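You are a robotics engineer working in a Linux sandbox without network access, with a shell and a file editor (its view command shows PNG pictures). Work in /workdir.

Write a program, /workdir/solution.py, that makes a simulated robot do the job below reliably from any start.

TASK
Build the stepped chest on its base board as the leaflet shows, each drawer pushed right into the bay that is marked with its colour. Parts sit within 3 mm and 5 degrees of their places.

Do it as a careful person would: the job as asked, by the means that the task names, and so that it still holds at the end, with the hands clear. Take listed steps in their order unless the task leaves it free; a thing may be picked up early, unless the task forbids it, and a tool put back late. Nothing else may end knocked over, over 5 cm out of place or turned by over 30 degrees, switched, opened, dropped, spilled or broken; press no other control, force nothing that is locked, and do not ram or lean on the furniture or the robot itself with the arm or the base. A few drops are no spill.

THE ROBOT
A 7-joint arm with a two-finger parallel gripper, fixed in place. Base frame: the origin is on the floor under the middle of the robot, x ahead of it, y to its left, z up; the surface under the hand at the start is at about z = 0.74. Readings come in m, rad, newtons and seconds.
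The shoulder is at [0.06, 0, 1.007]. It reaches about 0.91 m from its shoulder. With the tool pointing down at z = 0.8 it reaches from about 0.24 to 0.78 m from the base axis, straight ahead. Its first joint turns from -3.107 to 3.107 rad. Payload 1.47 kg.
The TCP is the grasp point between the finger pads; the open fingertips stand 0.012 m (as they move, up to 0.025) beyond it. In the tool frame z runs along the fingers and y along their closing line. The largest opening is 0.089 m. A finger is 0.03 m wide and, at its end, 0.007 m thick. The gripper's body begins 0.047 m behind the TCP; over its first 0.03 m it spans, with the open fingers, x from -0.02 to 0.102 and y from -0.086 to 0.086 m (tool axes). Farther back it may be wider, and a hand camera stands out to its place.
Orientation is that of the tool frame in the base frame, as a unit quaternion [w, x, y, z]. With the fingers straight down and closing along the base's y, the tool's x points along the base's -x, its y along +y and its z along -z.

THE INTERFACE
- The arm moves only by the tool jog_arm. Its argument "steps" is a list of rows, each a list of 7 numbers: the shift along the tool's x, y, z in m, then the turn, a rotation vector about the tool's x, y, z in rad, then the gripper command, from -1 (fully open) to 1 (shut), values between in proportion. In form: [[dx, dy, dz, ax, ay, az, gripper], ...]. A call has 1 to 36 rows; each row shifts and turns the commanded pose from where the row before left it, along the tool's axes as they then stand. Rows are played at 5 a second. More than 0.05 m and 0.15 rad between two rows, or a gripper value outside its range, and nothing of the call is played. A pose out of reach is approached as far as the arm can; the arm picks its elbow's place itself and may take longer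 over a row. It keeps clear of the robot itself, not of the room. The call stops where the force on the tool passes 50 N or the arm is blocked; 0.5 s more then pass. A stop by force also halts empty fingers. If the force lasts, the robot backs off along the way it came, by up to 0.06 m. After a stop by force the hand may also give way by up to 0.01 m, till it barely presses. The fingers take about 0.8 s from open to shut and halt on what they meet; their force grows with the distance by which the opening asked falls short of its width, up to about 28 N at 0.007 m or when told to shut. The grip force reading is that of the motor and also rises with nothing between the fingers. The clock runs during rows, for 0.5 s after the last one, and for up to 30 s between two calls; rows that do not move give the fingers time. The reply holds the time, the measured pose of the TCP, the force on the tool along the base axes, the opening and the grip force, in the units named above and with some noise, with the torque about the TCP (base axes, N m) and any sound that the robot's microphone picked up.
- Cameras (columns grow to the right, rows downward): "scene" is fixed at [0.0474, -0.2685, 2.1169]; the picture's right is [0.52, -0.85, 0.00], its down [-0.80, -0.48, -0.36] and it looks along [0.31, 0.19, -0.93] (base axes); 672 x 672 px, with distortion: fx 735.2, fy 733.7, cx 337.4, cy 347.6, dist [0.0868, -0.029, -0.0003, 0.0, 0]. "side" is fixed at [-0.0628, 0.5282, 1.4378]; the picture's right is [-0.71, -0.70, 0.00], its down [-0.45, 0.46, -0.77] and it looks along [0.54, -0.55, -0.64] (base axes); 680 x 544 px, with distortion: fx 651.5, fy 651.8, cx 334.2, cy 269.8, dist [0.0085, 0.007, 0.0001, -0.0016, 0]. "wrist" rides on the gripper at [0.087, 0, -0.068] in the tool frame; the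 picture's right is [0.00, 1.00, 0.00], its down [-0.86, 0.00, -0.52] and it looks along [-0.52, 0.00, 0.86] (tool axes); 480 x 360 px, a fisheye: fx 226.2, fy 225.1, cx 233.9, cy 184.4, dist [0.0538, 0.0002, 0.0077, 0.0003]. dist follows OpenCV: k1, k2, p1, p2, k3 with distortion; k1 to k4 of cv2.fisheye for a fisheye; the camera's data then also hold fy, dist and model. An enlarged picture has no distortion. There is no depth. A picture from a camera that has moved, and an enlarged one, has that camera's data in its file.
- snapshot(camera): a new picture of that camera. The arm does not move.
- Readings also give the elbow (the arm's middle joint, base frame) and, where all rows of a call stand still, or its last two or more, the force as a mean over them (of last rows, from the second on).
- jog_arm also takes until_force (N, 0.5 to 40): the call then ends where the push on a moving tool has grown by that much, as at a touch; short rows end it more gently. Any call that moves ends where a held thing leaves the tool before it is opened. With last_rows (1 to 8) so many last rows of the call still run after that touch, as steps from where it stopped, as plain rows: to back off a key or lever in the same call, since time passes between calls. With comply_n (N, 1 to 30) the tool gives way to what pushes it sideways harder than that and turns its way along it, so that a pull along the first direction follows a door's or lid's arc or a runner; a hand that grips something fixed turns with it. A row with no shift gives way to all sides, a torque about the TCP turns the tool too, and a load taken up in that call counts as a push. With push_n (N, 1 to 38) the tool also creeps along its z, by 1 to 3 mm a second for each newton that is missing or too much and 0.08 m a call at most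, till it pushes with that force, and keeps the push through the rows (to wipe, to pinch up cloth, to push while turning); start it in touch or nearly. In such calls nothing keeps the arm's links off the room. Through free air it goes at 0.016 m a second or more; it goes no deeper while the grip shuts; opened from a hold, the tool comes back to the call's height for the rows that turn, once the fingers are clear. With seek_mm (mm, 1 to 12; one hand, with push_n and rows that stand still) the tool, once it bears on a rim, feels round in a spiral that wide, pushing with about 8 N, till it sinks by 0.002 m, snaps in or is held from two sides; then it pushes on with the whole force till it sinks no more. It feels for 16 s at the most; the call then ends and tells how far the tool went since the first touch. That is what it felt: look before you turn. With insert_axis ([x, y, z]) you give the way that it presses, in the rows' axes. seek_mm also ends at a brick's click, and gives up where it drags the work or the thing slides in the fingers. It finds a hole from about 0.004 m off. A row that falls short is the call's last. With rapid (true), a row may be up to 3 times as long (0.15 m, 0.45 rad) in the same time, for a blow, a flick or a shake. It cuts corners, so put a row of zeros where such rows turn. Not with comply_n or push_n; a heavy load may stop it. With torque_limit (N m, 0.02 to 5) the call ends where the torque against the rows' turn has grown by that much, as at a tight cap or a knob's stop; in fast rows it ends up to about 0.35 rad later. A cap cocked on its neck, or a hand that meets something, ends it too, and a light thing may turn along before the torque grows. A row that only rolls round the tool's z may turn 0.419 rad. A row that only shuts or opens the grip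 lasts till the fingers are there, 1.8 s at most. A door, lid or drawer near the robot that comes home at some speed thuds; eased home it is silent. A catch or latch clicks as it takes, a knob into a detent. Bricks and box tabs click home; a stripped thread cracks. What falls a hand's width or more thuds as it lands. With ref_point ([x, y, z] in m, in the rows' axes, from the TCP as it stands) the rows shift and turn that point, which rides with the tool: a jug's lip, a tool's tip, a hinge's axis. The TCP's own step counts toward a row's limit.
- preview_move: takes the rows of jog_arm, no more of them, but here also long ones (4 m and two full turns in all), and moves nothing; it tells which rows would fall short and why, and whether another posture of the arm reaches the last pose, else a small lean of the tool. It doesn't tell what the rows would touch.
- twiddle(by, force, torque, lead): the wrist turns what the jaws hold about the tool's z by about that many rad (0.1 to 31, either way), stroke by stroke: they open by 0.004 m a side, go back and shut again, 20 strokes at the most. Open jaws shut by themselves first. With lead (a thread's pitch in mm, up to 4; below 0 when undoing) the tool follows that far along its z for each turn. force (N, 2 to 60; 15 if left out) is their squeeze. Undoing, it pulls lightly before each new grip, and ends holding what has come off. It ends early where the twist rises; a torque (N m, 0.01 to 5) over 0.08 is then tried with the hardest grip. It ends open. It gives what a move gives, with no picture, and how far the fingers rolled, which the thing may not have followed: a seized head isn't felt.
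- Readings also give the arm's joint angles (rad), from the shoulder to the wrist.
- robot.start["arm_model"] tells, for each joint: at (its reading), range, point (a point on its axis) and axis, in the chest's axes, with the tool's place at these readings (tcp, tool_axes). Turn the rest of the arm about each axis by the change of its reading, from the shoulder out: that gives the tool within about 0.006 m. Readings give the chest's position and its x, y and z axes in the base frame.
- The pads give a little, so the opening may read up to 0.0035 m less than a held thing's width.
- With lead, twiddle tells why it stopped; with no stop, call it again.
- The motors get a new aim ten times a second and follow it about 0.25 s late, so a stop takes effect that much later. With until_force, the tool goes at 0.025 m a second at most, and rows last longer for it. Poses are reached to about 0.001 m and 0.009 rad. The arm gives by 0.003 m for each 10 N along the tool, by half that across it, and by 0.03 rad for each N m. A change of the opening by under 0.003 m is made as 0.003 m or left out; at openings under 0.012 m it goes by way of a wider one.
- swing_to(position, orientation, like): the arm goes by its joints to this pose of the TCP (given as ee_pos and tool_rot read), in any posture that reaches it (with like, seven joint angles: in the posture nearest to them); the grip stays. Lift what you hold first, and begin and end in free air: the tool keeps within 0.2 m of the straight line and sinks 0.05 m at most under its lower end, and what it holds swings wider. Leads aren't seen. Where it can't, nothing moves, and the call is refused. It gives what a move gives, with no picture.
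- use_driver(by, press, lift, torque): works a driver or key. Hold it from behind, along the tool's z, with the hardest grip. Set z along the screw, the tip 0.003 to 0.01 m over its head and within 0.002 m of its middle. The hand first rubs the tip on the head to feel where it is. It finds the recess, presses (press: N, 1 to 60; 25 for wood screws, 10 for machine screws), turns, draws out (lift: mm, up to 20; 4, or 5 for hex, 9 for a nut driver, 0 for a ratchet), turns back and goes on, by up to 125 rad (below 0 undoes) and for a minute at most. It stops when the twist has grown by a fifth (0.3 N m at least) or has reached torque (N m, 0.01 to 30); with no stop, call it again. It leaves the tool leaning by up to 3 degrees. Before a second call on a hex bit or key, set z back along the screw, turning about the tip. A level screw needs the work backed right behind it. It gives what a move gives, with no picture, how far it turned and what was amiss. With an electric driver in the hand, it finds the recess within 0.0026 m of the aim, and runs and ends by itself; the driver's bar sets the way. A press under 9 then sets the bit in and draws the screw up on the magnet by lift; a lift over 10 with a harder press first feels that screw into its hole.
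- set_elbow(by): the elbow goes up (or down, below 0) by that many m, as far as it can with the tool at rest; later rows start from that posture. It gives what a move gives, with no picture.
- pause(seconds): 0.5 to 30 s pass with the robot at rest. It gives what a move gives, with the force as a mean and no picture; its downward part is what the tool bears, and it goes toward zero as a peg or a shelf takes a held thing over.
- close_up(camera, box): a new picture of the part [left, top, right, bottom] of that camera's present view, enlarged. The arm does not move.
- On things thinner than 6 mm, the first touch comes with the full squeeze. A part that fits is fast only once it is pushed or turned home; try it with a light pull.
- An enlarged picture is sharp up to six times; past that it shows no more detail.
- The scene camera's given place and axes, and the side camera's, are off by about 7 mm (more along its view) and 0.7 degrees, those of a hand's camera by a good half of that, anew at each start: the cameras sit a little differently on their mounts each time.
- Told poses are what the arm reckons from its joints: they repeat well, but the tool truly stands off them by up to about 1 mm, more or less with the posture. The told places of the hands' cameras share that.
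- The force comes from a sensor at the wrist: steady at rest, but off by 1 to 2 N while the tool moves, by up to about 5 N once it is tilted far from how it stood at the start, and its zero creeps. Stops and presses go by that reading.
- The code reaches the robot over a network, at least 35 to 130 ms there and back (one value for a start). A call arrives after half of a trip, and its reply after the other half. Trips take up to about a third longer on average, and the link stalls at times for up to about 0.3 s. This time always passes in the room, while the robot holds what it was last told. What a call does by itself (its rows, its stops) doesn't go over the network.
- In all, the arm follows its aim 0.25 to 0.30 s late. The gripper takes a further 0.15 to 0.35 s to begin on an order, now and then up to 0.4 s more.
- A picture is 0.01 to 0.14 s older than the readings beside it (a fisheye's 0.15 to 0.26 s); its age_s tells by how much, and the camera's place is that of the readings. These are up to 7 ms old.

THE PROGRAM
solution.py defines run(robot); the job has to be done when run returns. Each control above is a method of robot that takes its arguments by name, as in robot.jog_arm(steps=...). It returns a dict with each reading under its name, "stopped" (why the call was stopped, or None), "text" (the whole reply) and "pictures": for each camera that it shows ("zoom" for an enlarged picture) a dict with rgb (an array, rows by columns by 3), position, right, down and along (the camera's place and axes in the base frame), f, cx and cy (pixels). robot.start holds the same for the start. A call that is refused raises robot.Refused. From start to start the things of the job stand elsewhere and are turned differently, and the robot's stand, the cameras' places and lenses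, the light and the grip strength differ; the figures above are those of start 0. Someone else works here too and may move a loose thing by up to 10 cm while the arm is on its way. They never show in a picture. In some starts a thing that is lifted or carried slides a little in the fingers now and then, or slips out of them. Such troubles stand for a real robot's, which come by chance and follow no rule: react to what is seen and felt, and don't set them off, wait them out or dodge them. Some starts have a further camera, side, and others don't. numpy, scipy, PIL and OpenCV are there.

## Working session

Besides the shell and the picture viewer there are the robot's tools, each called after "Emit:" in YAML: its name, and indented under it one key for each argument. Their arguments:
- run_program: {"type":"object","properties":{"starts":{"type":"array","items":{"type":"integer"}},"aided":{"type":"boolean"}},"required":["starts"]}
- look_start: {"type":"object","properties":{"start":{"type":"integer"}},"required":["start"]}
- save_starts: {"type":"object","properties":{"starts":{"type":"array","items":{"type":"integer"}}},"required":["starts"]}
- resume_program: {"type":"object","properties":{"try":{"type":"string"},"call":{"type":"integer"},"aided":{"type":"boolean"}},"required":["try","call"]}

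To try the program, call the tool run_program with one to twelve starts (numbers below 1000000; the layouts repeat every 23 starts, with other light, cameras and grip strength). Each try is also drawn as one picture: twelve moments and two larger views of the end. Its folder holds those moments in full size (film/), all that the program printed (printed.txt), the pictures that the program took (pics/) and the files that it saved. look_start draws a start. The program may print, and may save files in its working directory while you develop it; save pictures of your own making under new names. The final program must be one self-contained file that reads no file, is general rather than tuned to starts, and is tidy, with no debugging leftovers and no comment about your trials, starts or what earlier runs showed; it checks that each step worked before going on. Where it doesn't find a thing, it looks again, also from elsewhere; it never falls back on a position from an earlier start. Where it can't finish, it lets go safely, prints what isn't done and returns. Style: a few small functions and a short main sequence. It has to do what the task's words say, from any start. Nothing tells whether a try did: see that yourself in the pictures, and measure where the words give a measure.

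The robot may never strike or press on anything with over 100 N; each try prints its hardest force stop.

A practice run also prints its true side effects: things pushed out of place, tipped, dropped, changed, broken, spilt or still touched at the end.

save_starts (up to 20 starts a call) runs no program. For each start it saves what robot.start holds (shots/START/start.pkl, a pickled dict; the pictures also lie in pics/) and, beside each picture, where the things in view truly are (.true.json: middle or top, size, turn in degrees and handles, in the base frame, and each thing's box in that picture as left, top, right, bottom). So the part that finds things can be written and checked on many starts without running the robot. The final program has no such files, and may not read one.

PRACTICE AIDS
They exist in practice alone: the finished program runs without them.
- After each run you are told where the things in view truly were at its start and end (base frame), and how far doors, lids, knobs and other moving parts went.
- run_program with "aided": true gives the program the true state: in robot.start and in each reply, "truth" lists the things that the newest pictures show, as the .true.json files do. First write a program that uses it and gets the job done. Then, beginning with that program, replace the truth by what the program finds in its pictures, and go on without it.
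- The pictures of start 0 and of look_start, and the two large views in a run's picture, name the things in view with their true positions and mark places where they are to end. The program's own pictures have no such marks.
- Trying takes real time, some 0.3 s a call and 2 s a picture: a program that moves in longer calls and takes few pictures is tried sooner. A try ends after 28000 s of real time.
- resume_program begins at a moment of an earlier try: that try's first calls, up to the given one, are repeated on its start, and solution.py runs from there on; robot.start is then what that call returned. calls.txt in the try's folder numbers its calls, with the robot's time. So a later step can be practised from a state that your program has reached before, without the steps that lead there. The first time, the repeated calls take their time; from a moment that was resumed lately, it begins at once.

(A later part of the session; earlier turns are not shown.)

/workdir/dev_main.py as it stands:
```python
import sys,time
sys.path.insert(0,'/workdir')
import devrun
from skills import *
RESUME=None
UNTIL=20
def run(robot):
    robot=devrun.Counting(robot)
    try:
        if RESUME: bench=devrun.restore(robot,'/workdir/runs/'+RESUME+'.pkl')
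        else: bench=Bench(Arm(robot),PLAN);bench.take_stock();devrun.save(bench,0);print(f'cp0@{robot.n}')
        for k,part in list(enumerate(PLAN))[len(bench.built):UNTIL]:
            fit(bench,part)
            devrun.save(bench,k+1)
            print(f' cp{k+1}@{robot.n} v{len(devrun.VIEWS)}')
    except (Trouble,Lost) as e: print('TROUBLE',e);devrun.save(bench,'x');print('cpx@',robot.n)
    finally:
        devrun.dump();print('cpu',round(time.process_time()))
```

```bash
cd /workdir; ls; wc -l core.py vision.py hunt.py bench.py handling.py skills.py dev_main.py; cat core.py
```

```text
__pycache__
bench.py
core.py
dev.py
dev_drop.py
dev_main.py
devrun.py
fake.py
fixedcam.py
g_base.py
g_rest.py
g_up.py
geo0.pkl
handling.py
hunt.py
lg.py
m0.png
m1.png
meas.py
mont.py
old
old2
p_base.pkl
p_up.pkl
pics
runs
shots
show.py
skills.py
solution.py
start0
t10.py
t11.py
t12.py
t13.py
t14.py
t15.py
t16.py
t17.py
t18.py
t2.py
t3.py
t4.py
t5.py
t6.py
t7.py
t8.py
t9.py
t_surv.py
vision.py
  348 core.py
  354 vision.py
  149 hunt.py
  159 bench.py
  313 handling.py
  163 skills.py
   18 dev_main.py
 1504 total
"""Builds the stepped chest with the hand camera: find, grip, measure in the hand, fit, check."""
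import cv2
import numpy as np
from scipy.optimize import least_squares
from scipy.spatial.transform import Rotation

MM = 1e-3
FULL_OPENING = 88.8


class Trouble(Exception):
    """A step did not work; it may be tried again."""


class Lost(Exception):
    """The job cannot go on."""


# ---------------------------------------------------------------- poses

def pose(position=(0, 0, 0), rotation=np.eye(3)):
    T = np.eye(4)
    T[:3, :3], T[:3, 3] = rotation, position
    return T


def shift(x=0, y=0, z=0):
    """A translation in millimetres."""
    return pose(np.array([x, y, z]) * MM)


def turn(x=0, y=0, z=0):
    """A rotation by a rotation vector in radians."""
    return pose(rotation=Rotation.from_rotvec([x, y, z]).as_matrix())


def step_pose(step):
    return pose(step[:3]) @ turn(*step[3:6])


def step_between(A, B):
    """Shift and rotation vector that lead from A to B, in A's axes."""
    D = inv(A) @ B
    return np.r_[D[:3, 3], Rotation.from_matrix(D[:3, :3]).as_rotvec()]


def inv(T):
    return pose(-T[:3, :3].T @ T[:3, 3], T[:3, :3].T)


def apply(T, points):
    return np.asarray(points) @ T[:3, :3].T + T[:3, 3]


def unit(vectors):
    return vectors / (np.linalg.norm(vectors, axis=-1, keepdims=True) + 1e-12)


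def heading(T, axis=0):
    return np.arctan2(T[1, axis], T[0, axis])


def hand(camera_side, lean=0.0):
    """Fingers down, the camera towards that azimuth, the wrist leaning towards the camera."""
    return turn(z=camera_side) @ turn(y=lean) @ turn(x=np.pi)


def tip_length(opening):
    """How far (mm) the fingertips stand beyond the TCP at this opening (mm)."""
    return np.sqrt(55 ** 2 - (opening / 2 - 8.94) ** 2) - 30


def finger_blocks(opening, play=0):
    """The fingers, their links and the gripper's body in the tool frame, from this opening to play mm wider."""
    tip, inner, outer = tip_length(opening), opening / 2 + 0.6, min(opening + play, FULL_OPENING) / 2
    blocks = [(-23, 23, -52, 52, -150, -46)]
    for side in (-1, 1):
        blocks += [(-15, 15, *sorted([side * inner, side * (outer + 8)]), tip - 43, tip),
                   (-9, 9, *sorted([side * inner, side * (outer + 13)]), tip - 43, tip - 7),
                   (-15, 15, *sorted([side * inner, side * (outer + 42)]), -70, tip - 43)]
    return np.array(blocks).reshape(-1, 3, 2) * MM


def hand_blocks(opening, play=0):
    """The whole hand: the fingers, the camera, the box on its other side and the wrist."""
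    rest = [(20, 104, -26, 26, -110, -45), (-58, -20, -36, 36, -124, -83), (-50, 50, -50, 50, -330, -122)]
    return np.concatenate([finger_blocks(opening, play), np.reshape(rest, (-1, 3, 2)) * MM])


def box_corners(bounds):
    return np.array(np.meshgrid(*bounds)).reshape(3, -1).T


def boxes(solids):
    """Middles, axes and half sizes of all blocks in a list of (pose, blocks)."""
    listed = [(apply(T, blocks.mean(2)), np.tile(T[:3, :3].T, (len(blocks), 1, 1)), np.ptp(blocks, axis=2) / 2)
              for T, blocks in solids]
    return [np.concatenate(column) for column in zip(*listed)]


def gap(first, second, enough=20):
    """The least distance (mm, up to enough) between two sets of boxes, by separating axes; below 0 if they overlap."""
    (middle_a, axes_a, half_a), (middle_b, axes_b, half_b) = first, second
    span = (half_a[:, None] @ abs(axes_a)) + (half_b[:, None] @ abs(axes_b))[:, 0]
    i, j = np.nonzero((abs(middle_a[:, None] - middle_b) - span < enough * MM).all(-1))
    a, b = axes_a[i], axes_b[j]
    crossed = np.cross(a[:, :, None], b[:, None]).reshape(-1, 9, 3) + 1e-7
    axes = np.concatenate([a, b, unit(crossed)], 1)
    reach = abs(axes @ a.swapaxes(1, 2)) @ half_a[i, :, None] + abs(axes @ b.swapaxes(1, 2)) @ half_b[j, :, None]
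    apart = (abs(axes @ (middle_a[i] - middle_b[j])[..., None]) - reach).max(1)
    return apart.min(initial=enough * MM) / MM


def sweep(A, B, corners, long_way=False):
    """Poses about 20 mm apart along straight lines through the corners, turning from A's attitude to B's on the way."""
    swing = (heading(B, 1) - heading(A, 1) + np.pi) % (2 * np.pi) - np.pi
    swing -= 2 * np.pi * np.sign(swing) * long_way
    tilt = step_between(turn(z=swing) @ A, B)[3:]
    along = np.r_[0, np.cumsum(np.linalg.norm(np.diff(corners, axis=0), axis=1) + 1e-6)]
    count = int(max(along[-1] / (20 * MM), abs(swing) / 0.15, np.linalg.norm(tilt) / 0.15)) + 1
    for share in np.arange(count + 1) / count:
        position = [np.interp(share * along[-1], along, values) for values in np.transpose(corners)]
        yield pose(position) @ turn(z=share * swing) @ pose(rotation=A[:3, :3]) @ turn(*share * tilt)


# ---------------------------------------------------------------- the arm

class Arm:
    """Motion in base-frame poses on top of the robot's relative rows."""

    def __init__(self, robot):
        self.robot = robot
        self.model = robot.start["arm_model"]
        self.grip, self.holding = -1.0, 0
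        self.dice = np.random.default_rng(0)
        self.read(robot.start, moved_freely=False)

    def read(self, reply, moved_freely=True):
        self.reply = reply
        w, x, y, z = reply["tool_rot"]
        self.pose = pose(reply["ee_pos"], Rotation.from_quat([x, y, z, w]).as_matrix())
        self.opening = reply["grip_width"] / MM
        if moved_freely:
            lag = step_between(self.pose, self.aim)
            moved_freely = np.linalg.norm(lag[:3]) < 1.5 * MM and np.linalg.norm(lag[3:]) < 0.015
        if not moved_freely:
            self.aim = self.pose
        if self.holding and ("left the tool" in str(reply["stopped"]) or self.opening < self.holding - 3):
            self.holding = 0
            raise Trouble("it slipped out of the fingers")

    def forward(self, joints):
        m, T = self.model, np.eye(4)
        turns = Rotation.from_rotvec(np.array(m["axis"]) * (joints - m["at"])[:, None]).as_matrix()
        for R, point in zip(turns, np.array(m["point"])):
            T = T @ pose(point - R @ point, R)
        return pose(self.reply["chest position"]) @ T @ pose(m["tcp"], np.array(m["tool_axes"]).T)

    def posture(self, T):
        """Joint angles for T that keep clear of the joints' ends, or None if out of reach."""
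        def cost(q):
            miss = step_between(self.forward(q), T)
            ends = np.maximum(0, [abs(q[6]) - 2.4, q[3] - 2.65, 0.7 - q[3], abs(q[1]) - 1.3])
            return np.r_[miss[:3] * 300, miss[3:] * 100, 2 * ends, 0.1 * q[2], 0.1 * q[4]]
        azimuth = np.arctan2(T[1, 3], T[0, 3] - 0.06)
        roll = (azimuth - heading(T) + np.pi) % (2 * np.pi) - np.pi
        low, high = np.array(self.model["range"]).T
        best = None
        for side in {np.sign(roll) or 1, 1, -1} if abs(roll) > 2.3 else (0,):
            wrist = 2.4 * side if side else roll
            seed = [azimuth - 0.7 * side, 0.2, 0.7 * side, 1.8, 0, 1.2, wrist]
            fit = least_squares(cost, seed, bounds=(low, high), max_nfev=40, ftol=1e-3)
            if best is None or fit.cost < best.cost:
                best = fit
        reached = np.linalg.norm(best.fun[:6]) < 0.3 and best.x[3] > 0.62
        return best.x if reached else None

    def reaches(self, *poses):
        return all(self.posture(T) is not None for T in poses)

    def rows(self, targets, speed):
        """Rows along straight lines through the targets, speed mm to a row at most."""
        rows, at = [], self.aim
        for target in targets:
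            start, step = at, step_between(at, target)
            count = int(max(np.linalg.norm(step[:3]) / MM / speed, np.linalg.norm(step[3:]) / 0.12)) + 1
            for k in range(1, count + 1):
                following = start @ step_pose(step * k / count)
                rows.append([*map(float, step_between(at, following)), self.grip])
                at = following
        return rows

    def move(self, *targets, speed=30, rest=1, **options):
        """Goes through the targets; returns why it stopped early, or None."""
        rows = self.rows(targets, speed) + [[0] * 6 + [self.grip]] * rest
        for first in range(0, len(rows), 36):
            for row in rows[first:first + 36]:
                self.aim = self.aim @ step_pose(row)
            reply = self.robot.jog_arm(steps=rows[first:first + 36], **options)
            self.read(reply, moved_freely=not reply["stopped"])
            if reply["stopped"]:
                return reply["stopped"]
        return None

    def go(self, *targets, **options):
        """A move through free air that has to arrive."""
        stopped = self.move(*targets, **options)
        miss = step_between(self.pose, targets[-1])
        if stopped or np.linalg.norm(miss[:3]) > 4 * MM or np.linalg.norm(miss[3:]) > 0.04:
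            raise Trouble(f"the arm did not arrive ({stopped or 'out of reach'})")

    def overhead(self, T):
        """The pose above T, clear of the bench and well within reach; above a low pose the hand hangs straight."""
        spoke = T[:2, 3] - [0.06, 0]
        spoke *= np.clip(np.linalg.norm(spoke), 0.33, 0.55) / np.linalg.norm(spoke)
        attitude = T if T[2, 3] > 1.02 else hand(heading(T, 1) + np.pi / 2)
        return pose([0.06 + spoke[0], spoke[1], max(T[2, 3], 1.07)], attitude[:3, :3])

    def travel(self, T):
        """Up, across the bench by the joints, and down to T."""
        like, above = self.posture(T), self.overhead(T)
        if like is None:
            raise Trouble("a place is out of reach")
        if self.pose[2, 3] < 1.06:
            self.move(shift(z=25) @ self.aim, self.overhead(self.pose), rest=0)
        if self.pose[2, 3] < 1.02:
            raise Trouble("the arm cannot rise")
        if not self.swing(above, like):
            middle = pose([0.5, 0, 1.12]) @ hand(0)
            if not (self.swing(middle, self.posture(middle)) and self.swing(above, like)):
                raise Trouble("the arm found no way there")
        self.go(T, rest=2)

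    def swing(self, T, like):
        x, y, z, w = Rotation.from_matrix(T[:3, :3]).as_quat()
        try:
            reply = self.robot.swing_to(position=T[:3, 3].tolist(), orientation=[w, x, y, z], like=like.tolist())
        except self.robot.Refused:
            return False
        self.read(reply, moved_freely=False)
        return True

    def can_follow(self, path):
        """Whether the arm gets through these poses from its present posture."""
        path = [self.aim, *path[:-1:len(path) // 30 + 1], path[-1]]
        rows = [[*map(float, step_between(A, B)), self.grip] for A, B in zip(path, path[1:])]
        try:
            text = self.robot.preview_move(steps=rows)["text"]
        except self.robot.Refused as refusal:
            text = f"fall short {refusal}"
        return "fall short" not in text

    def settle(self, T, point, axis):
        """Brings a point of the tool to its place under T, finely so across the axis.
        The arm moves in small steps, so a slight turn about the point gives it other places to reach."""
        self.go(T, speed=15, rest=2)
        for attempt in range(14):
            miss, twist = apply(T, point) - apply(self.pose, point), step_between(self.pose, T)[3:]
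            slack = 1 + attempt / 10
            if np.linalg.norm(twist) < 0.008 * slack:
                if np.linalg.norm(np.cross(miss, axis)) < 0.35 * MM * slack:
                    return
                twist = (twist + self.dice.uniform(-0.004, 0.004, 3)) * (attempt % 3 == 2)
            self.go(pose(miss) @ self.aim @ pose(point) @ turn(*twist) @ pose(-point), rest=2)

    def glide(self, offset, **options):
        """A straight move by this base-frame offset (mm)."""
        return self.move(shift(*offset) @ self.aim, **options)

    def set_opening(self, opening, wait=True):
        self.grip, self.holding = float(np.clip(1 - 2 * opening / FULL_OPENING, -1, 1)), 0
        if wait:
            self.move(rest=4)


# ---------------------------------------------------------------- the hand camera

def camera_pose(picture):
    return pose(picture["position"], np.array([picture["right"], picture["down"], picture["along"]]).T)


class View:
    """An enlarged picture with the tool's pose at that moment."""

    def __init__(self, picture, eye):
        self.rgb, self.eye, self.opening = picture["rgb"], eye, eye.arm.opening
        self.f, self.centre = picture["f"], np.array([picture["cx"], picture["cy"]])
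        self.told = camera_pose(picture)
        self.smooth = cv2.GaussianBlur(np.sqrt(self.rgb.astype(np.float32)), (0, 0), 0.7)

    @property
    def camera(self):
        return self.told @ self.eye.error

    @property
    def tool(self):
        return self.told @ inv(self.eye.mount)

    def pixels(self, points, camera=None):
        local = apply(inv(self.camera if camera is None else camera), points)
        return local[..., :2] / np.maximum(local[..., 2:], 1e-3) * self.f + self.centre

    def fingers(self):
        return self.tool, finger_blocks(self.opening) + np.array([-1.4, 1.4]) * MM

    def clear(self):
        """1 where the fingers do not fill the picture."""
        mask = np.ones(self.rgb.shape[:2], np.float32)
        for block in self.fingers()[1]:
            corners = self.pixels(apply(self.tool, box_corners(block)))
            cv2.fillConvexPoly(mask, cv2.convexHull(np.clip(corners, -5000, 5000).astype(np.int32)), 0)
        return mask

    def inside(self, pixels, margin=4):
        return ((pixels > margin) & (pixels < np.array(self.rgb.shape[1::-1]) - 1 - margin)).all(-1)


def sample(image, pixels):
    flat = pixels.reshape(len(pixels), -1, 2).astype(np.float32)
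    values = cv2.remap(image, flat, None, cv2.INTER_LINEAR, borderMode=cv2.BORDER_REPLICATE)
    return values.reshape(pixels.shape[:-1] + image.shape[2:])


class Eye:
    """The hand camera, with the error of its told place once that is measured."""

    def __init__(self, arm):
        self.arm, self.lens = arm, arm.robot.start["pictures"]["wrist"]
        self.mount = inv(arm.pose) @ camera_pose(self.lens)
        self.error = np.eye(4)

    def look(self, points, margin=6):
        """An enlarged picture of these base-frame points."""
        local = apply(inv(self.arm.pose @ self.mount @ self.error), points)
        radius = np.hypot(local[:, 0], local[:, 1]) + 1e-9
        angle = np.arctan2(radius, local[:, 2])
        angle *= 1 + sum(k * angle ** (2 * n + 2) for n, k in enumerate(self.lens["dist"]))
        pixels = local[:, :2] * (angle / radius)[:, None] * self.lens["f"] + [self.lens["cx"], self.lens["cy"]]
        size = np.array(self.lens["rgb"].shape[1::-1])
        low = np.clip(pixels.min(0) - margin, [40, 0], size - [80, 40])
        high = np.clip(pixels.max(0) + margin, low + 40, size - [40, 0])
        reply = self.arm.robot.close_up(camera="wrist", box=[*map(float, low), *map(float, high)])
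        return View(reply["pictures"]["zoom"], self)

    def viewpoint(self, point, distance, orientation, angle=0.0):
        """The tool pose from which the point lies that far off, at that angle from the fingers' direction."""
        sight = np.array([-np.sin(angle), 0, np.cos(angle)]) * distance
        return pose(point) @ orientation @ pose(-sight - self.mount[:3, 3])
```

```bash
cd /workdir; cat vision.py
```

```text
from core import *


# ---------------------------------------------------------------- shapes (mm; x right, y to the back, z up)

def ring(x0, x1, y0, y1, z):
    corners = [(x0, y0, z), (x1, y0, z), (x1, y1, z), (x0, y1, z)]
    return [(corners[k], corners[(k + 1) % 4]) for k in range(4)]


def posts(xs, ys, z0, z1):
    return [((x, y, z0), (x, y, z1)) for x in xs for y in ys]


def along_y(xs, y0, y1, zs):
    return [((x, y0, z), (x, y1, z)) for x in xs for z in zs]


def along_x(x0, x1, ys, zs):
    return [((x0, y, z), (x1, y, z)) for y in ys for z in zs]


class Shape:
    """edges: what is fitted to pictures; blocks: what hides and obstructs; plan: the light and dark patches seen
    from above, at plan_z; rest: its height over the mat where it is kept; twins: the axes about which half a turn
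    changes nothing; handles: each block and axis across which the fingers can hold it."""

    def __init__(self, edges, blocks, plan=(), plan_z=0, rest=0, twins=(), handles=()):
        self.edges = np.array(edges, float).reshape(-1, 2, 3) * MM
        self.blocks = np.array(blocks, float).reshape(-1, 3, 2) * MM
        self.plan, self.plan_z, self.rest, self.twins, self.handles = plan, plan_z, rest, twins, handles
        self.size = self.blocks[..., 1].max(0) / MM
        self.corners = box_corners(np.c_[self.blocks[..., 0].min(0), self.blocks[..., 1].max(0)])
        self.middle = self.corners.mean(0)

    def turned(self, T, axes):
        """The pose T, and T after half a turn about each of these axes through the middle."""
        return [T] + [T @ pose(self.middle) @ turn(*np.eye(3)[axis] * np.pi) @ pose(-self.middle) for axis in axes]

    def alike(self, T):
        return self.turned(T, self.twins)


X, Y, Z = range(3)
COLUMNS = (-85.5, -28.5, 28.5, 85.5)
BAYS = (-57, 0, 57)
FLOORS = (0, 44.3, 88.3)
ROOFS = (126, 82, 38)
BASE_HEIGHT = 18
MARKS = [(x - 18.9, x + 6.9, -62, -50.1) for x in BAYS]


def base_board():
    holes = [(x - 4.8, x + 4.8, y - 10.3, y + 10.3) for x in COLUMNS for y in (-22, 22)]
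    outline = (-107.9, 107.9, -65.9, 53.9)
    edges = [edge for box in holes + MARKS + [outline] for edge in ring(*box, 0)]
    return Shape(edges, [(*outline, -BASE_HEIGHT, 0)], [(*outline, 1)] + [(*box, -1) for box in holes + MARKS],
                 rest=BASE_HEIGHT)


def upright(height, sides, ledge):
    """sides: for each face with a panel groove (-1 left, 1 right) the heights of its shelf grooves."""
    edges = along_y((-4.3, 4.3), -45, 34, [height]) + along_x(-4.2, 4.2, (-45, 45), [height])
    edges += along_y((-4.3, 4.3), 40, 45, [height]) + posts((-4.3, 4.3), (-45, 45), 0, height)
    edges += along_x(-4.5, 4.5, [-45], [0])
    for side, grooves in sides.items():
        edges += along_y([1.7 * side], 35, 39.6, [height]) + along_x(1.7 * side, 4.2 * side, (35, 39.6), [height])
        edges += along_y([4.5 * side], -45, 34, [z + rise for z in grooves for rise in (0, 6.6)])
        edges += along_x(1.5 * side, 4.5 * side, [-45], [z + rise for z in grooves for rise in (0, 6.6)])
        edges += posts([4.5 * side], (35, 39.6), 0, height)
    edges += (along_y([8.5], -35, 34, (height - 44, height - 50)) + along_x(4.5, 8.5, [-35], (height - 44, height - 50))) * ledge
    edges += along_x(-2.6, 2.6, (-15, 15), [height])
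    for y0, y1 in ((-45, -32), (-12, 12), (32, 45)):
        edges += along_y((-4.5, 4.5), y0, y1, [0])
    edges += posts((-4.5, 4.5), (-32, -12, 12, 32), -9, 0) + posts((-2.6, 2.6), (-15, 15), height, height + 5)
    edges += along_y((-3, 3), -29, -15, [-12]) + along_y((-3, 3), 15, 29, [-12]) + along_y((-1.5, 1.5), -13, 13, [height + 7.5])
    blocks = [(-4.4, 4.4, -45, 45, 0, height), (-2.7, 2.7, -15, 15, height, height + 7.5)]
    blocks += [(-4.4, 4.4, y - 10, y + 10, -12, 0) for y in (-22, 22)]
    blocks += [(4.5, 8.5, -35, 34, height - 50, height - 44)] * ledge
    return Shape(edges, blocks, rest=18.3, handles=((0, X), (0, Z), (1, Y), (2, Y), (3, Y)))


def back_panel(height, rest):
    edges = ring(-25.5, 25.5, -1.15, 1.15, height) + posts((-26.3, 26.3), (-2, 2), 2, height - 2)
    edges += along_y((-26.3, 26.3), -2, 2, [2]) + along_x(-26.3, 26.3, (-2, 2), [height - 2])
    edges += along_x(-25.5, 25.5, (-1.15, 1.15), [0])
    blocks = [(-26.3, 26.3, -2, 2, 2, height - 2), (-25.9, 25.9, -1.5, 1.5, 0, height)]
    return Shape(edges, blocks, rest=rest, twins=(X, Y, Z), handles=((0, X), (0, Y), (1, Z)))


def crest_strip():
    outline = [(-30, 0), (-30, 12.5), (-19.5, 19.5), (-6.5, 22.5), (6.5, 22.5), (19.5, 19.5), (30, 12.5), (30, 0)]
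    edges = [((a[0], y, a[1]), (b[0], y, b[1])) for a, b in zip(outline, outline[1:]) for y in (-2.8, 2.8)]
    edges += along_y((-30, 30), -3, 3, [12.5]) + along_x(-30, -15, (-3, 3), [0]) + along_x(15, 30, (-3, 3), [0])
    edges += posts((-15, 15), (-3, 3), -5, 0) + along_x(-13, 13, (-2, 2), [-7.5])
    blocks = [(-30, 30, -3, 3, 0, 12.5), (-19.5, 19.5, -3, 3, 0, 19.5), (-6.5, 6.5, -3, 3, -7.5, 22.5), (-15, 15, -3, 3, -7.5, 0)]
    return Shape(edges, blocks, rest=22.5, twins=(Z,), handles=((0, X), (1, Y), (2, Z), (3, X)))


def top_board(half, slots, twin):
    outline = (-half, half, -46.9, 46.9)
    edges = [edge for box in [outline] + slots for z in (8, 0) for edge in ring(*box, z)]
    return Shape(edges, [(*outline, 0, 8)], [(*outline, 1)] + [(*box, -1) for box in slots], 8, 20.3,
                 twins=(twin,), handles=((0, X), (0, Z)))


def shelf_board():
    edges = along_y((-26.4, 26.4), -35.5, 35.5, (6, 0)) + along_x(-25, 25, (-39.5, 39.5), (4.8, 1.2))
    blocks = [(-26.4, 26.4, -35.5, 35.5, 0, 6), (-25.2, 25.2, -39.5, 39.5, 1.2, 4.8)]
    return Shape(edges, blocks, [(-26.4, 26.4, -39, 39, 1)], 6, 20.4, (X, Y, Z), ((0, X), (1, Y), (0, Z)))


def drawer_box():
    edges = ring(-23.2, 23.2, 0, 6, 37) + along_y((-23.2, 23.2, -19.3, 19.3), 7, 72, [32])
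    edges += along_x(-19, 19, [73], [32]) + along_x(-20, 20, [77.5], [31]) + posts((-23.2, 23.2), [0], 0, 37)
    edges += along_y((-23.2, 23.2), 7, 72, [0]) + along_x(-23.2, 23.2, (0, 6), [0])
    edges += along_x(-20, 20, [77.5], [1]) + posts((-23.2, 23.2), [6], 0, 37) + posts((-21, 21), [77.5], 1, 31)
    blocks = [(-23.2, 23.2, 0, 6, 0, 37), (-23.2, 23.2, 0, 77.5, 0, 31.8), (-6.5, 6.5, -14, 0, 12, 25)]
    return Shape(edges, blocks, [(-23.2, 23.2, 6, 77.5, 1), (-19.3, 19.3, 6, 73, -1)], 32,
                 handles=((1, X), (1, Y), (1, Z)))


def rack(half_length, half_depth, height, walls):
    outline = (-half_length, half_length, -half_depth, half_depth)
    edges = ring(*outline, height) + ring(*outline, 0)
    return Shape(edges, [(*wall, 0, height) for wall in walls], [(*outline, 1)], height, twins=(Z,))


BASE = base_board()
UPRIGHTS = {"tall end upright": upright(126, {1: (38, 82)}, False),
            "tall inner upright": upright(126, {-1: (38, 82), 1: (38,)}, True),
            "medium upright": upright(82, {-1: (38,), 1: ()}, True), "short upright": upright(38, {-1: ()}, False)}
PANELS = {"tall back panel": back_panel(125.5, 3.7), "medium back panel": back_panel(81.5, 5.7),
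          "short back panel": back_panel(37.5, 15.7)}
CREST = crest_strip()
NARROW_TOP = top_board(28.9, [(20, 25.9, -15.5, 15.5)], X)
WIDE_TOP = top_board(34.4, [(25.5, 31.4, -15.4, 15.4), (-31.4, -25.5, -15.4, 15.4), (-15.3, 15.3, 24.7, 31.3)], Y)
SHELF = shelf_board()
DRAWER = drawer_box()
UPRIGHT_RACK = rack(100, 54, 24, [(max(x - 19.5, -100), min(x + 19.5, 100), -54, 54) for x in range(-100, 101, 50)]
                    + [(-100, 100, -54, -46), (-100, 100, 46, 54)])
PANEL_RACK = rack(143, 22, 28, [(-143, 143, -22, -3), (-143, 143, 3, 22)]
                  + [(x - 3, x + 3, -3, 3) for x in range(-140, 141, 70)])
TABLE = Shape([], [(-900, 900, -900, 900, -100, 0)])
UNDERLAY = Shape(ring(-125, 125, -83, 71, -7), [(-125, 125, -83, 71, -BASE_HEIGHT, -7)])
RAILS = Shape([], [(-50, 50, -23, 23, -21, -0.5)])
LEAFLET = Shape([], [(-216, 216, -8, 150, -60, 300)], [(-210, 210, 0, 120, 1)], twins=(Z,))


# ---------------------------------------------------------------- finding and fitting

def search(views, shape, floor, centre, extent, count=1, grain=1.5 * MM):
    """The best places, as (score, pose), where the shape's plan shows within extent of centre."""
    height = floor + (shape.rest + shape.plan_z) * MM
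    corner = np.asarray(centre[:2]) - extent
    size = tuple(int(n) for n in 2 * np.asarray(extent) * np.ones(2) / grain)
    to_base = np.array([[grain, 0, corner[0]], [0, grain, corner[1]], [0, 0, height], [0, 0, 1]])
    field, weight = np.zeros(size[::-1] + (2,), np.float32), np.zeros(size[::-1], np.float32)
    for view in views:
        lens = np.array([[view.f, 0, view.centre[0]], [0, view.f, view.centre[1]], [0, 0, 1]])
        warp = lens @ inv(view.camera)[:3] @ to_base
        flat, seen = (cv2.warpPerspective(image, warp, size, flags=cv2.INTER_LINEAR | cv2.WARP_INVERSE_MAP)
                      for image in (view.smooth[..., 0].copy(), view.clear()))
        seen = cv2.erode((seen > 0.99).astype(np.float32), np.ones((7, 7), np.uint8))
        slope = np.dstack(np.gradient(cv2.GaussianBlur(flat, (0, 0), 0.8)))[..., ::-1]
        field += slope * (seen / np.sqrt((slope ** 2).sum(-1) + 0.3 ** 2))[..., None]
        weight += seen
    field /= np.maximum(weight, 1)[..., None]
    light = -(np.gradient(field[..., 0], axis=1) + np.gradient(field[..., 1], axis=0))
    reach = int(np.linalg.norm(shape.corners[:, :2], axis=1).max() / grain) + 3
    grid = np.dstack(np.meshgrid(*[np.arange(-reach, reach + 1) * grain / MM] * 2))
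    rim = sum(2 * (x1 - x0 + y1 - y0) for x0, x1, y0, y1, _ in shape.plan) * MM / grain
    best, yaws = np.zeros_like(light), np.zeros_like(light)
    for yaw in np.arange(-np.pi, 0 if Z in shape.twins else np.pi, 2.0 / reach):
        x, y = np.moveaxis(grid @ turn(z=yaw)[:2, :2], -1, 0)
        mask = sum(sign * np.clip(np.minimum(x - x0, x1 - x) * MM / grain + 0.5, 0, 1)
                   * np.clip(np.minimum(y - y0, y1 - y) * MM / grain + 0.5, 0, 1) for x0, x1, y0, y1, sign in shape.plan)
        score = cv2.filter2D(light, -1, mask.astype(np.float32) / rim, borderType=cv2.BORDER_CONSTANT)
        yaws[score > best] = yaw
        best = np.maximum(best, score)
    found = []
    for _ in range(count):
        row, column = np.unravel_index(best.argmax(), best.shape)
        place = [*(corner + np.array([column, row]) * grain), floor + shape.rest * MM]
        found.append((float(best[row, column]), pose(place) @ turn(z=yaws[row, column])))
        cv2.circle(best, (int(column), int(row)), int(20 * MM / grain), 0, -1)
    return found


def hidden(points, camera, blockers):
    """Which base-frame points lie behind one of the (pose, blocks) as seen from the camera's place."""
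    behind = np.zeros(len(points), bool)
    for T, blocks in blockers:
        start = apply(inv(T), points)[:, None]
        ray = apply(inv(T), camera) - start + 1e-9
        ray /= np.linalg.norm(ray, axis=-1, keepdims=True)
        low, high = (blocks[..., 0] + 0.45 * MM - start) / ray, (blocks[..., 1] - 0.45 * MM - start) / ray
        enter, leave = np.minimum(low, high).max(-1), np.maximum(low, high).min(-1)
        behind |= ((leave > enter) & (leave > 0)).any(1)
    return behind


def edge_points(view, shape, T, blockers):
    """Points along the shape's visible edges, with their pixels, the edges' directions and their edges' point counts."""
    ends = view.pixels(apply(T, shape.edges))
    lengths = np.linalg.norm(ends[:, 1] - ends[:, 0], axis=1)
    counts = np.clip(lengths // 7 + (lengths > 5), 0, 60).astype(int)
    edge = np.repeat(np.arange(len(counts)), counts)
    share = np.concatenate([(np.arange(n) + 1) / (n + 1) for n in counts])[:, None]
    points = shape.edges[edge, 0] * (1 - share) + shape.edges[edge, 1] * share
    placed = apply(T, points)
    pixels = view.pixels(placed)
    run = view.pixels(placed + (shape.edges[edge, 1] - shape.edges[edge, 0]) @ T[:3, :3].T * 0.01) - pixels
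    run /= np.linalg.norm(run, axis=1, keepdims=True) + 1e-9
    keep = view.inside(pixels) & ~hidden(placed, view.camera[:3, 3], [(T, shape.blocks), view.fingers(), *blockers])
    points, pixels, run, edge = points[keep], pixels[keep], run[keep], edge[keep]
    gap = pixels[:, None] - pixels
    across = abs(gap[..., 0] * run[:, 1] - gap[..., 1] * run[:, 0])
    crowded = (across < 3) & ((gap ** 2).sum(-1) < 64) & (abs(run @ run.T) > 0.9) & (edge[:, None] > edge)
    keep = ~crowded.any(1)
    return points[keep], pixels[keep], run[keep], np.bincount(edge[keep], minlength=1)[edge[keep]]


def nearest_edge(view, pixels, run, reach):
    """Offset (px) to the clearest edge across each pixel, and that edge's strength."""
    normal = run[:, ::-1] * [-1, 1]
    across = np.arange(-np.ceil(reach.max()) - 1, np.ceil(reach.max()) + 1.1, 0.5)
    spots = (pixels[:, None, None] + normal[:, None, None] * across[:, None, None]
             + run[:, None, None] * np.arange(-3, 4)[:, None])
    profile = sample(view.smooth, spots).mean(2)
    slope = np.linalg.norm(profile[:, 2:] - profile[:, :-2], axis=-1)
    before, here, after, across = slope[:, :-2], slope[:, 1:-1], slope[:, 2:], across[2:-2]
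    peaks = here * (here > before) * (here >= after) * (abs(across) <= reach[:, None])
    pick = np.arange(len(pixels)), (peaks * np.exp(-0.5 * (across / reach[:, None]) ** 2)).argmax(1)
    bend = np.minimum(before - 2 * here + after, -1e-6)[pick]
    return across[pick[1]] + np.clip(0.25 * (before - after)[pick] / bend, -0.5, 0.5), peaks[pick], normal


def refine(views, shape, T, spread, reaches=(3, 2, 1.2, 0.7, 0.5, 0.5), blockers=(), pivot=(0, 0, 0)):
    """Fits the shape's edges to the pictures. spread: how far (mm, mrad) the pose may be off, about the pivot.
    Returns the pose and the share of its visible edges that the pictures bear out."""
    start, step, support = T @ pose(pivot), np.zeros(6), 0.0
    for reach in reaches:
        slopes, misses, strengths, counts = [], [], [], []
        for view in views:
            points, pixels, run, count = edge_points(view, shape, T, blockers)
            if len(points):
                to_camera = inv(view.camera) @ T
                scale = view.f / apply(to_camera, points)[:, 2] * MM
                offset, strength, normal = nearest_edge(view, pixels, run, np.maximum(reach * scale, 1.5))
                push = np.c_[normal, -(normal * (pixels - view.centre)).sum(1) / view.f] @ to_camera[:3, :3]
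                slopes.append(np.c_[push, np.cross(points - pivot, push)])
                misses.append(offset / scale)
                strengths.append(strength)
                counts.append(count)
        if sum(map(len, misses)) < 12:
            return T, 0.0
        J, miss, strength, count = map(np.concatenate, (slopes, misses, strengths, counts))
        change, stiffness = np.zeros(6), np.diag(1 / np.square(spread))
        worth = 1 / (0.25 ** 2 + count * 0.15 ** 2)
        for width in np.array([1, 0.5, 0.3, 0.3, 0.3]) * reach:
            left = miss - J @ change
            weight = worth * np.minimum(strength / 0.5, 1) ** 2 / (1 + (left / width) ** 2) ** 2
            change = np.linalg.solve((J.T * weight) @ J + stiffness, (J.T * weight) @ miss - stiffness @ step)
        step += change
        T = start @ step_pose(step * MM) @ inv(pose(pivot))
        support = float(np.average((strength > 0.15) & (abs(miss - J @ change) < 0.7 * reach), weights=worth))
    return T, support


FREE = (20, 20, 20, 50, 50, 100)
FLAT = (10, 10, 0.1, 0.5, 0.5, 100)


def find_base(arm, eye):
    """A first pose of the base board from high above, with the picture."""
    for y in (0, 0.25, -0.25):
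        arm.travel(eye.viewpoint([0.52, y, 0.74], 0.47, hand(0, -0.42), 0.42))
        view = eye.look([[x, y + side, 0.74] for x in (0.3, 0.75) for side in (-0.27, 0, 0.27)], 0)
        T = search([view], BASE, 0.74, (0.52, y), 0.3)[0][1]
        T, support = refine([view], BASE, T, FREE, (6, 4, 3, 2, 1.2, 1.2))
        if support > 0.7:
            return T, view
    raise Trouble("the base board was not found")


def calibrate(arm, eye):
    """Measures the camera's mounting error from several sides of the base board; returns the board's pose."""
    base, view = find_base(arm, eye)
    sights = [(view, view.pixels(apply(base, BASE.edges[:, 0])))]
    stands = [(-1.6, 0.2, 0.35, -110), (-1.6, -0.5, 0.6, 110), (0, -0.5, 0.45, -130), (0, -0.5, 0.45, 130),
              (0, 0.2, 0.3, 0), (1.6, -0.5, 0.6, -110), (1.6, 0.2, 0.35, 110)]
    for side, lean, angle, aside in stands:
        level = hand(heading(base) + np.pi / 2 + side, lean)
        arm.go(eye.viewpoint(base[:3, 3], 0.28, level, angle) @ shift(y=aside), rest=2)
        view = eye.look(apply(base, BASE.corners), 18)
        T = search([view], BASE, base[2, 3] - BASE_HEIGHT * MM, base[:2, 3], 0.16, grain=2 * MM)[0][1]
        T, support = refine([view], BASE, T, FREE, (6, 4, 3, 2, 1.2, 0.7, 0.5, 0.5))
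        if support > 0.7:
            sights.append((view, view.pixels(apply(T, BASE.edges[:, 0]))))
    if len(sights) < 5:
        raise Trouble("the base board could not be measured")

    def level_base(x):
        return pose(base[:3, 3] + x[6:9] * MM) @ turn(z=heading(base) + x[9] * MM)

    def misses(x):
        points = apply(level_base(x), BASE.edges[:, 0])
        return np.concatenate([(view.pixels(points, view.told @ step_pose(x[:6] * MM)) - seen).ravel() * 270 / view.f
                               for view, seen in sights])
    x = least_squares(misses, np.zeros(10), loss="soft_l1", f_scale=0.3).x
    eye.error = step_pose(x[:6] * MM)
    return level_base(x)


def survey(arm, eye, base, offset=0.0):
    """Pictures of the whole bench from three places high above it."""
    views, floor = [], base[2, 3] - BASE_HEIGHT * MM
    sides = np.array([0.32, 0, -0.32]) * (1 if arm.pose[1, 3] > base[1, 3] else -1)
    for y in base[1, 3] + sides + offset:
        x = base[0, 3] - 0.04
        arm.travel(eye.viewpoint([x, y, floor], 0.47, hand(0, -0.42), 0.42))
        for near, far in ((-0.2, 0.2), (0.08, 0.52)):
            views.append(eye.look([[x + a, y + b, floor] for a in (near, far) for b in (-0.25, 0, 0.25)], 0))
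    return views


def colours(views, points):
    """For each view the shares of red, green and blue (per cent) at base-frame points; NaN where it does not show them."""
    shares = []
    for view in views:
        pixels = view.pixels(points)
        rgb = sample(view.smooth, pixels) ** 2
        shown = view.inside(pixels) & (sample(view.clear(), pixels) > 0.99)
        shares.append(np.where(shown[..., None], 100 * rgb / (rgb.sum(-1, keepdims=True) + 1e-6), np.nan))
    return np.array(shares)


def colour_along(views, T, start, end):
    """The usual colour along a line given in T's axes (mm)."""
    shares = colours(views, apply(T, np.linspace(start, end, 9) * MM)).reshape(-1, 3)
    shares = shares[~np.isnan(shares[:, 0])]
    return np.median(shares, axis=0) if len(shares) else np.zeros(3)


def free_spots(views, base):
    """Points on the bench with bare mat all round them."""
    grid = np.dstack(np.meshgrid(np.arange(-500, 500, 5), np.arange(-250, 200, 5), -BASE_HEIGHT))
    points = apply(base, grid * MM)
    shares = colours(views, points)
    bare = (np.linalg.norm(shares - np.nanmedian(shares.reshape(-1, 3), axis=0), axis=-1) < 4).any(0)
    bare = cv2.morphologyEx(bare.astype(np.uint8), cv2.MORPH_CLOSE, np.ones((3, 3), np.uint8))
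    room = cv2.distanceTransform(np.pad(bare, 1), cv2.DIST_L2, 5)[1:-1, 1:-1] * 5
    return list(points[::8, ::8][room[::8, ::8] > 45])
```

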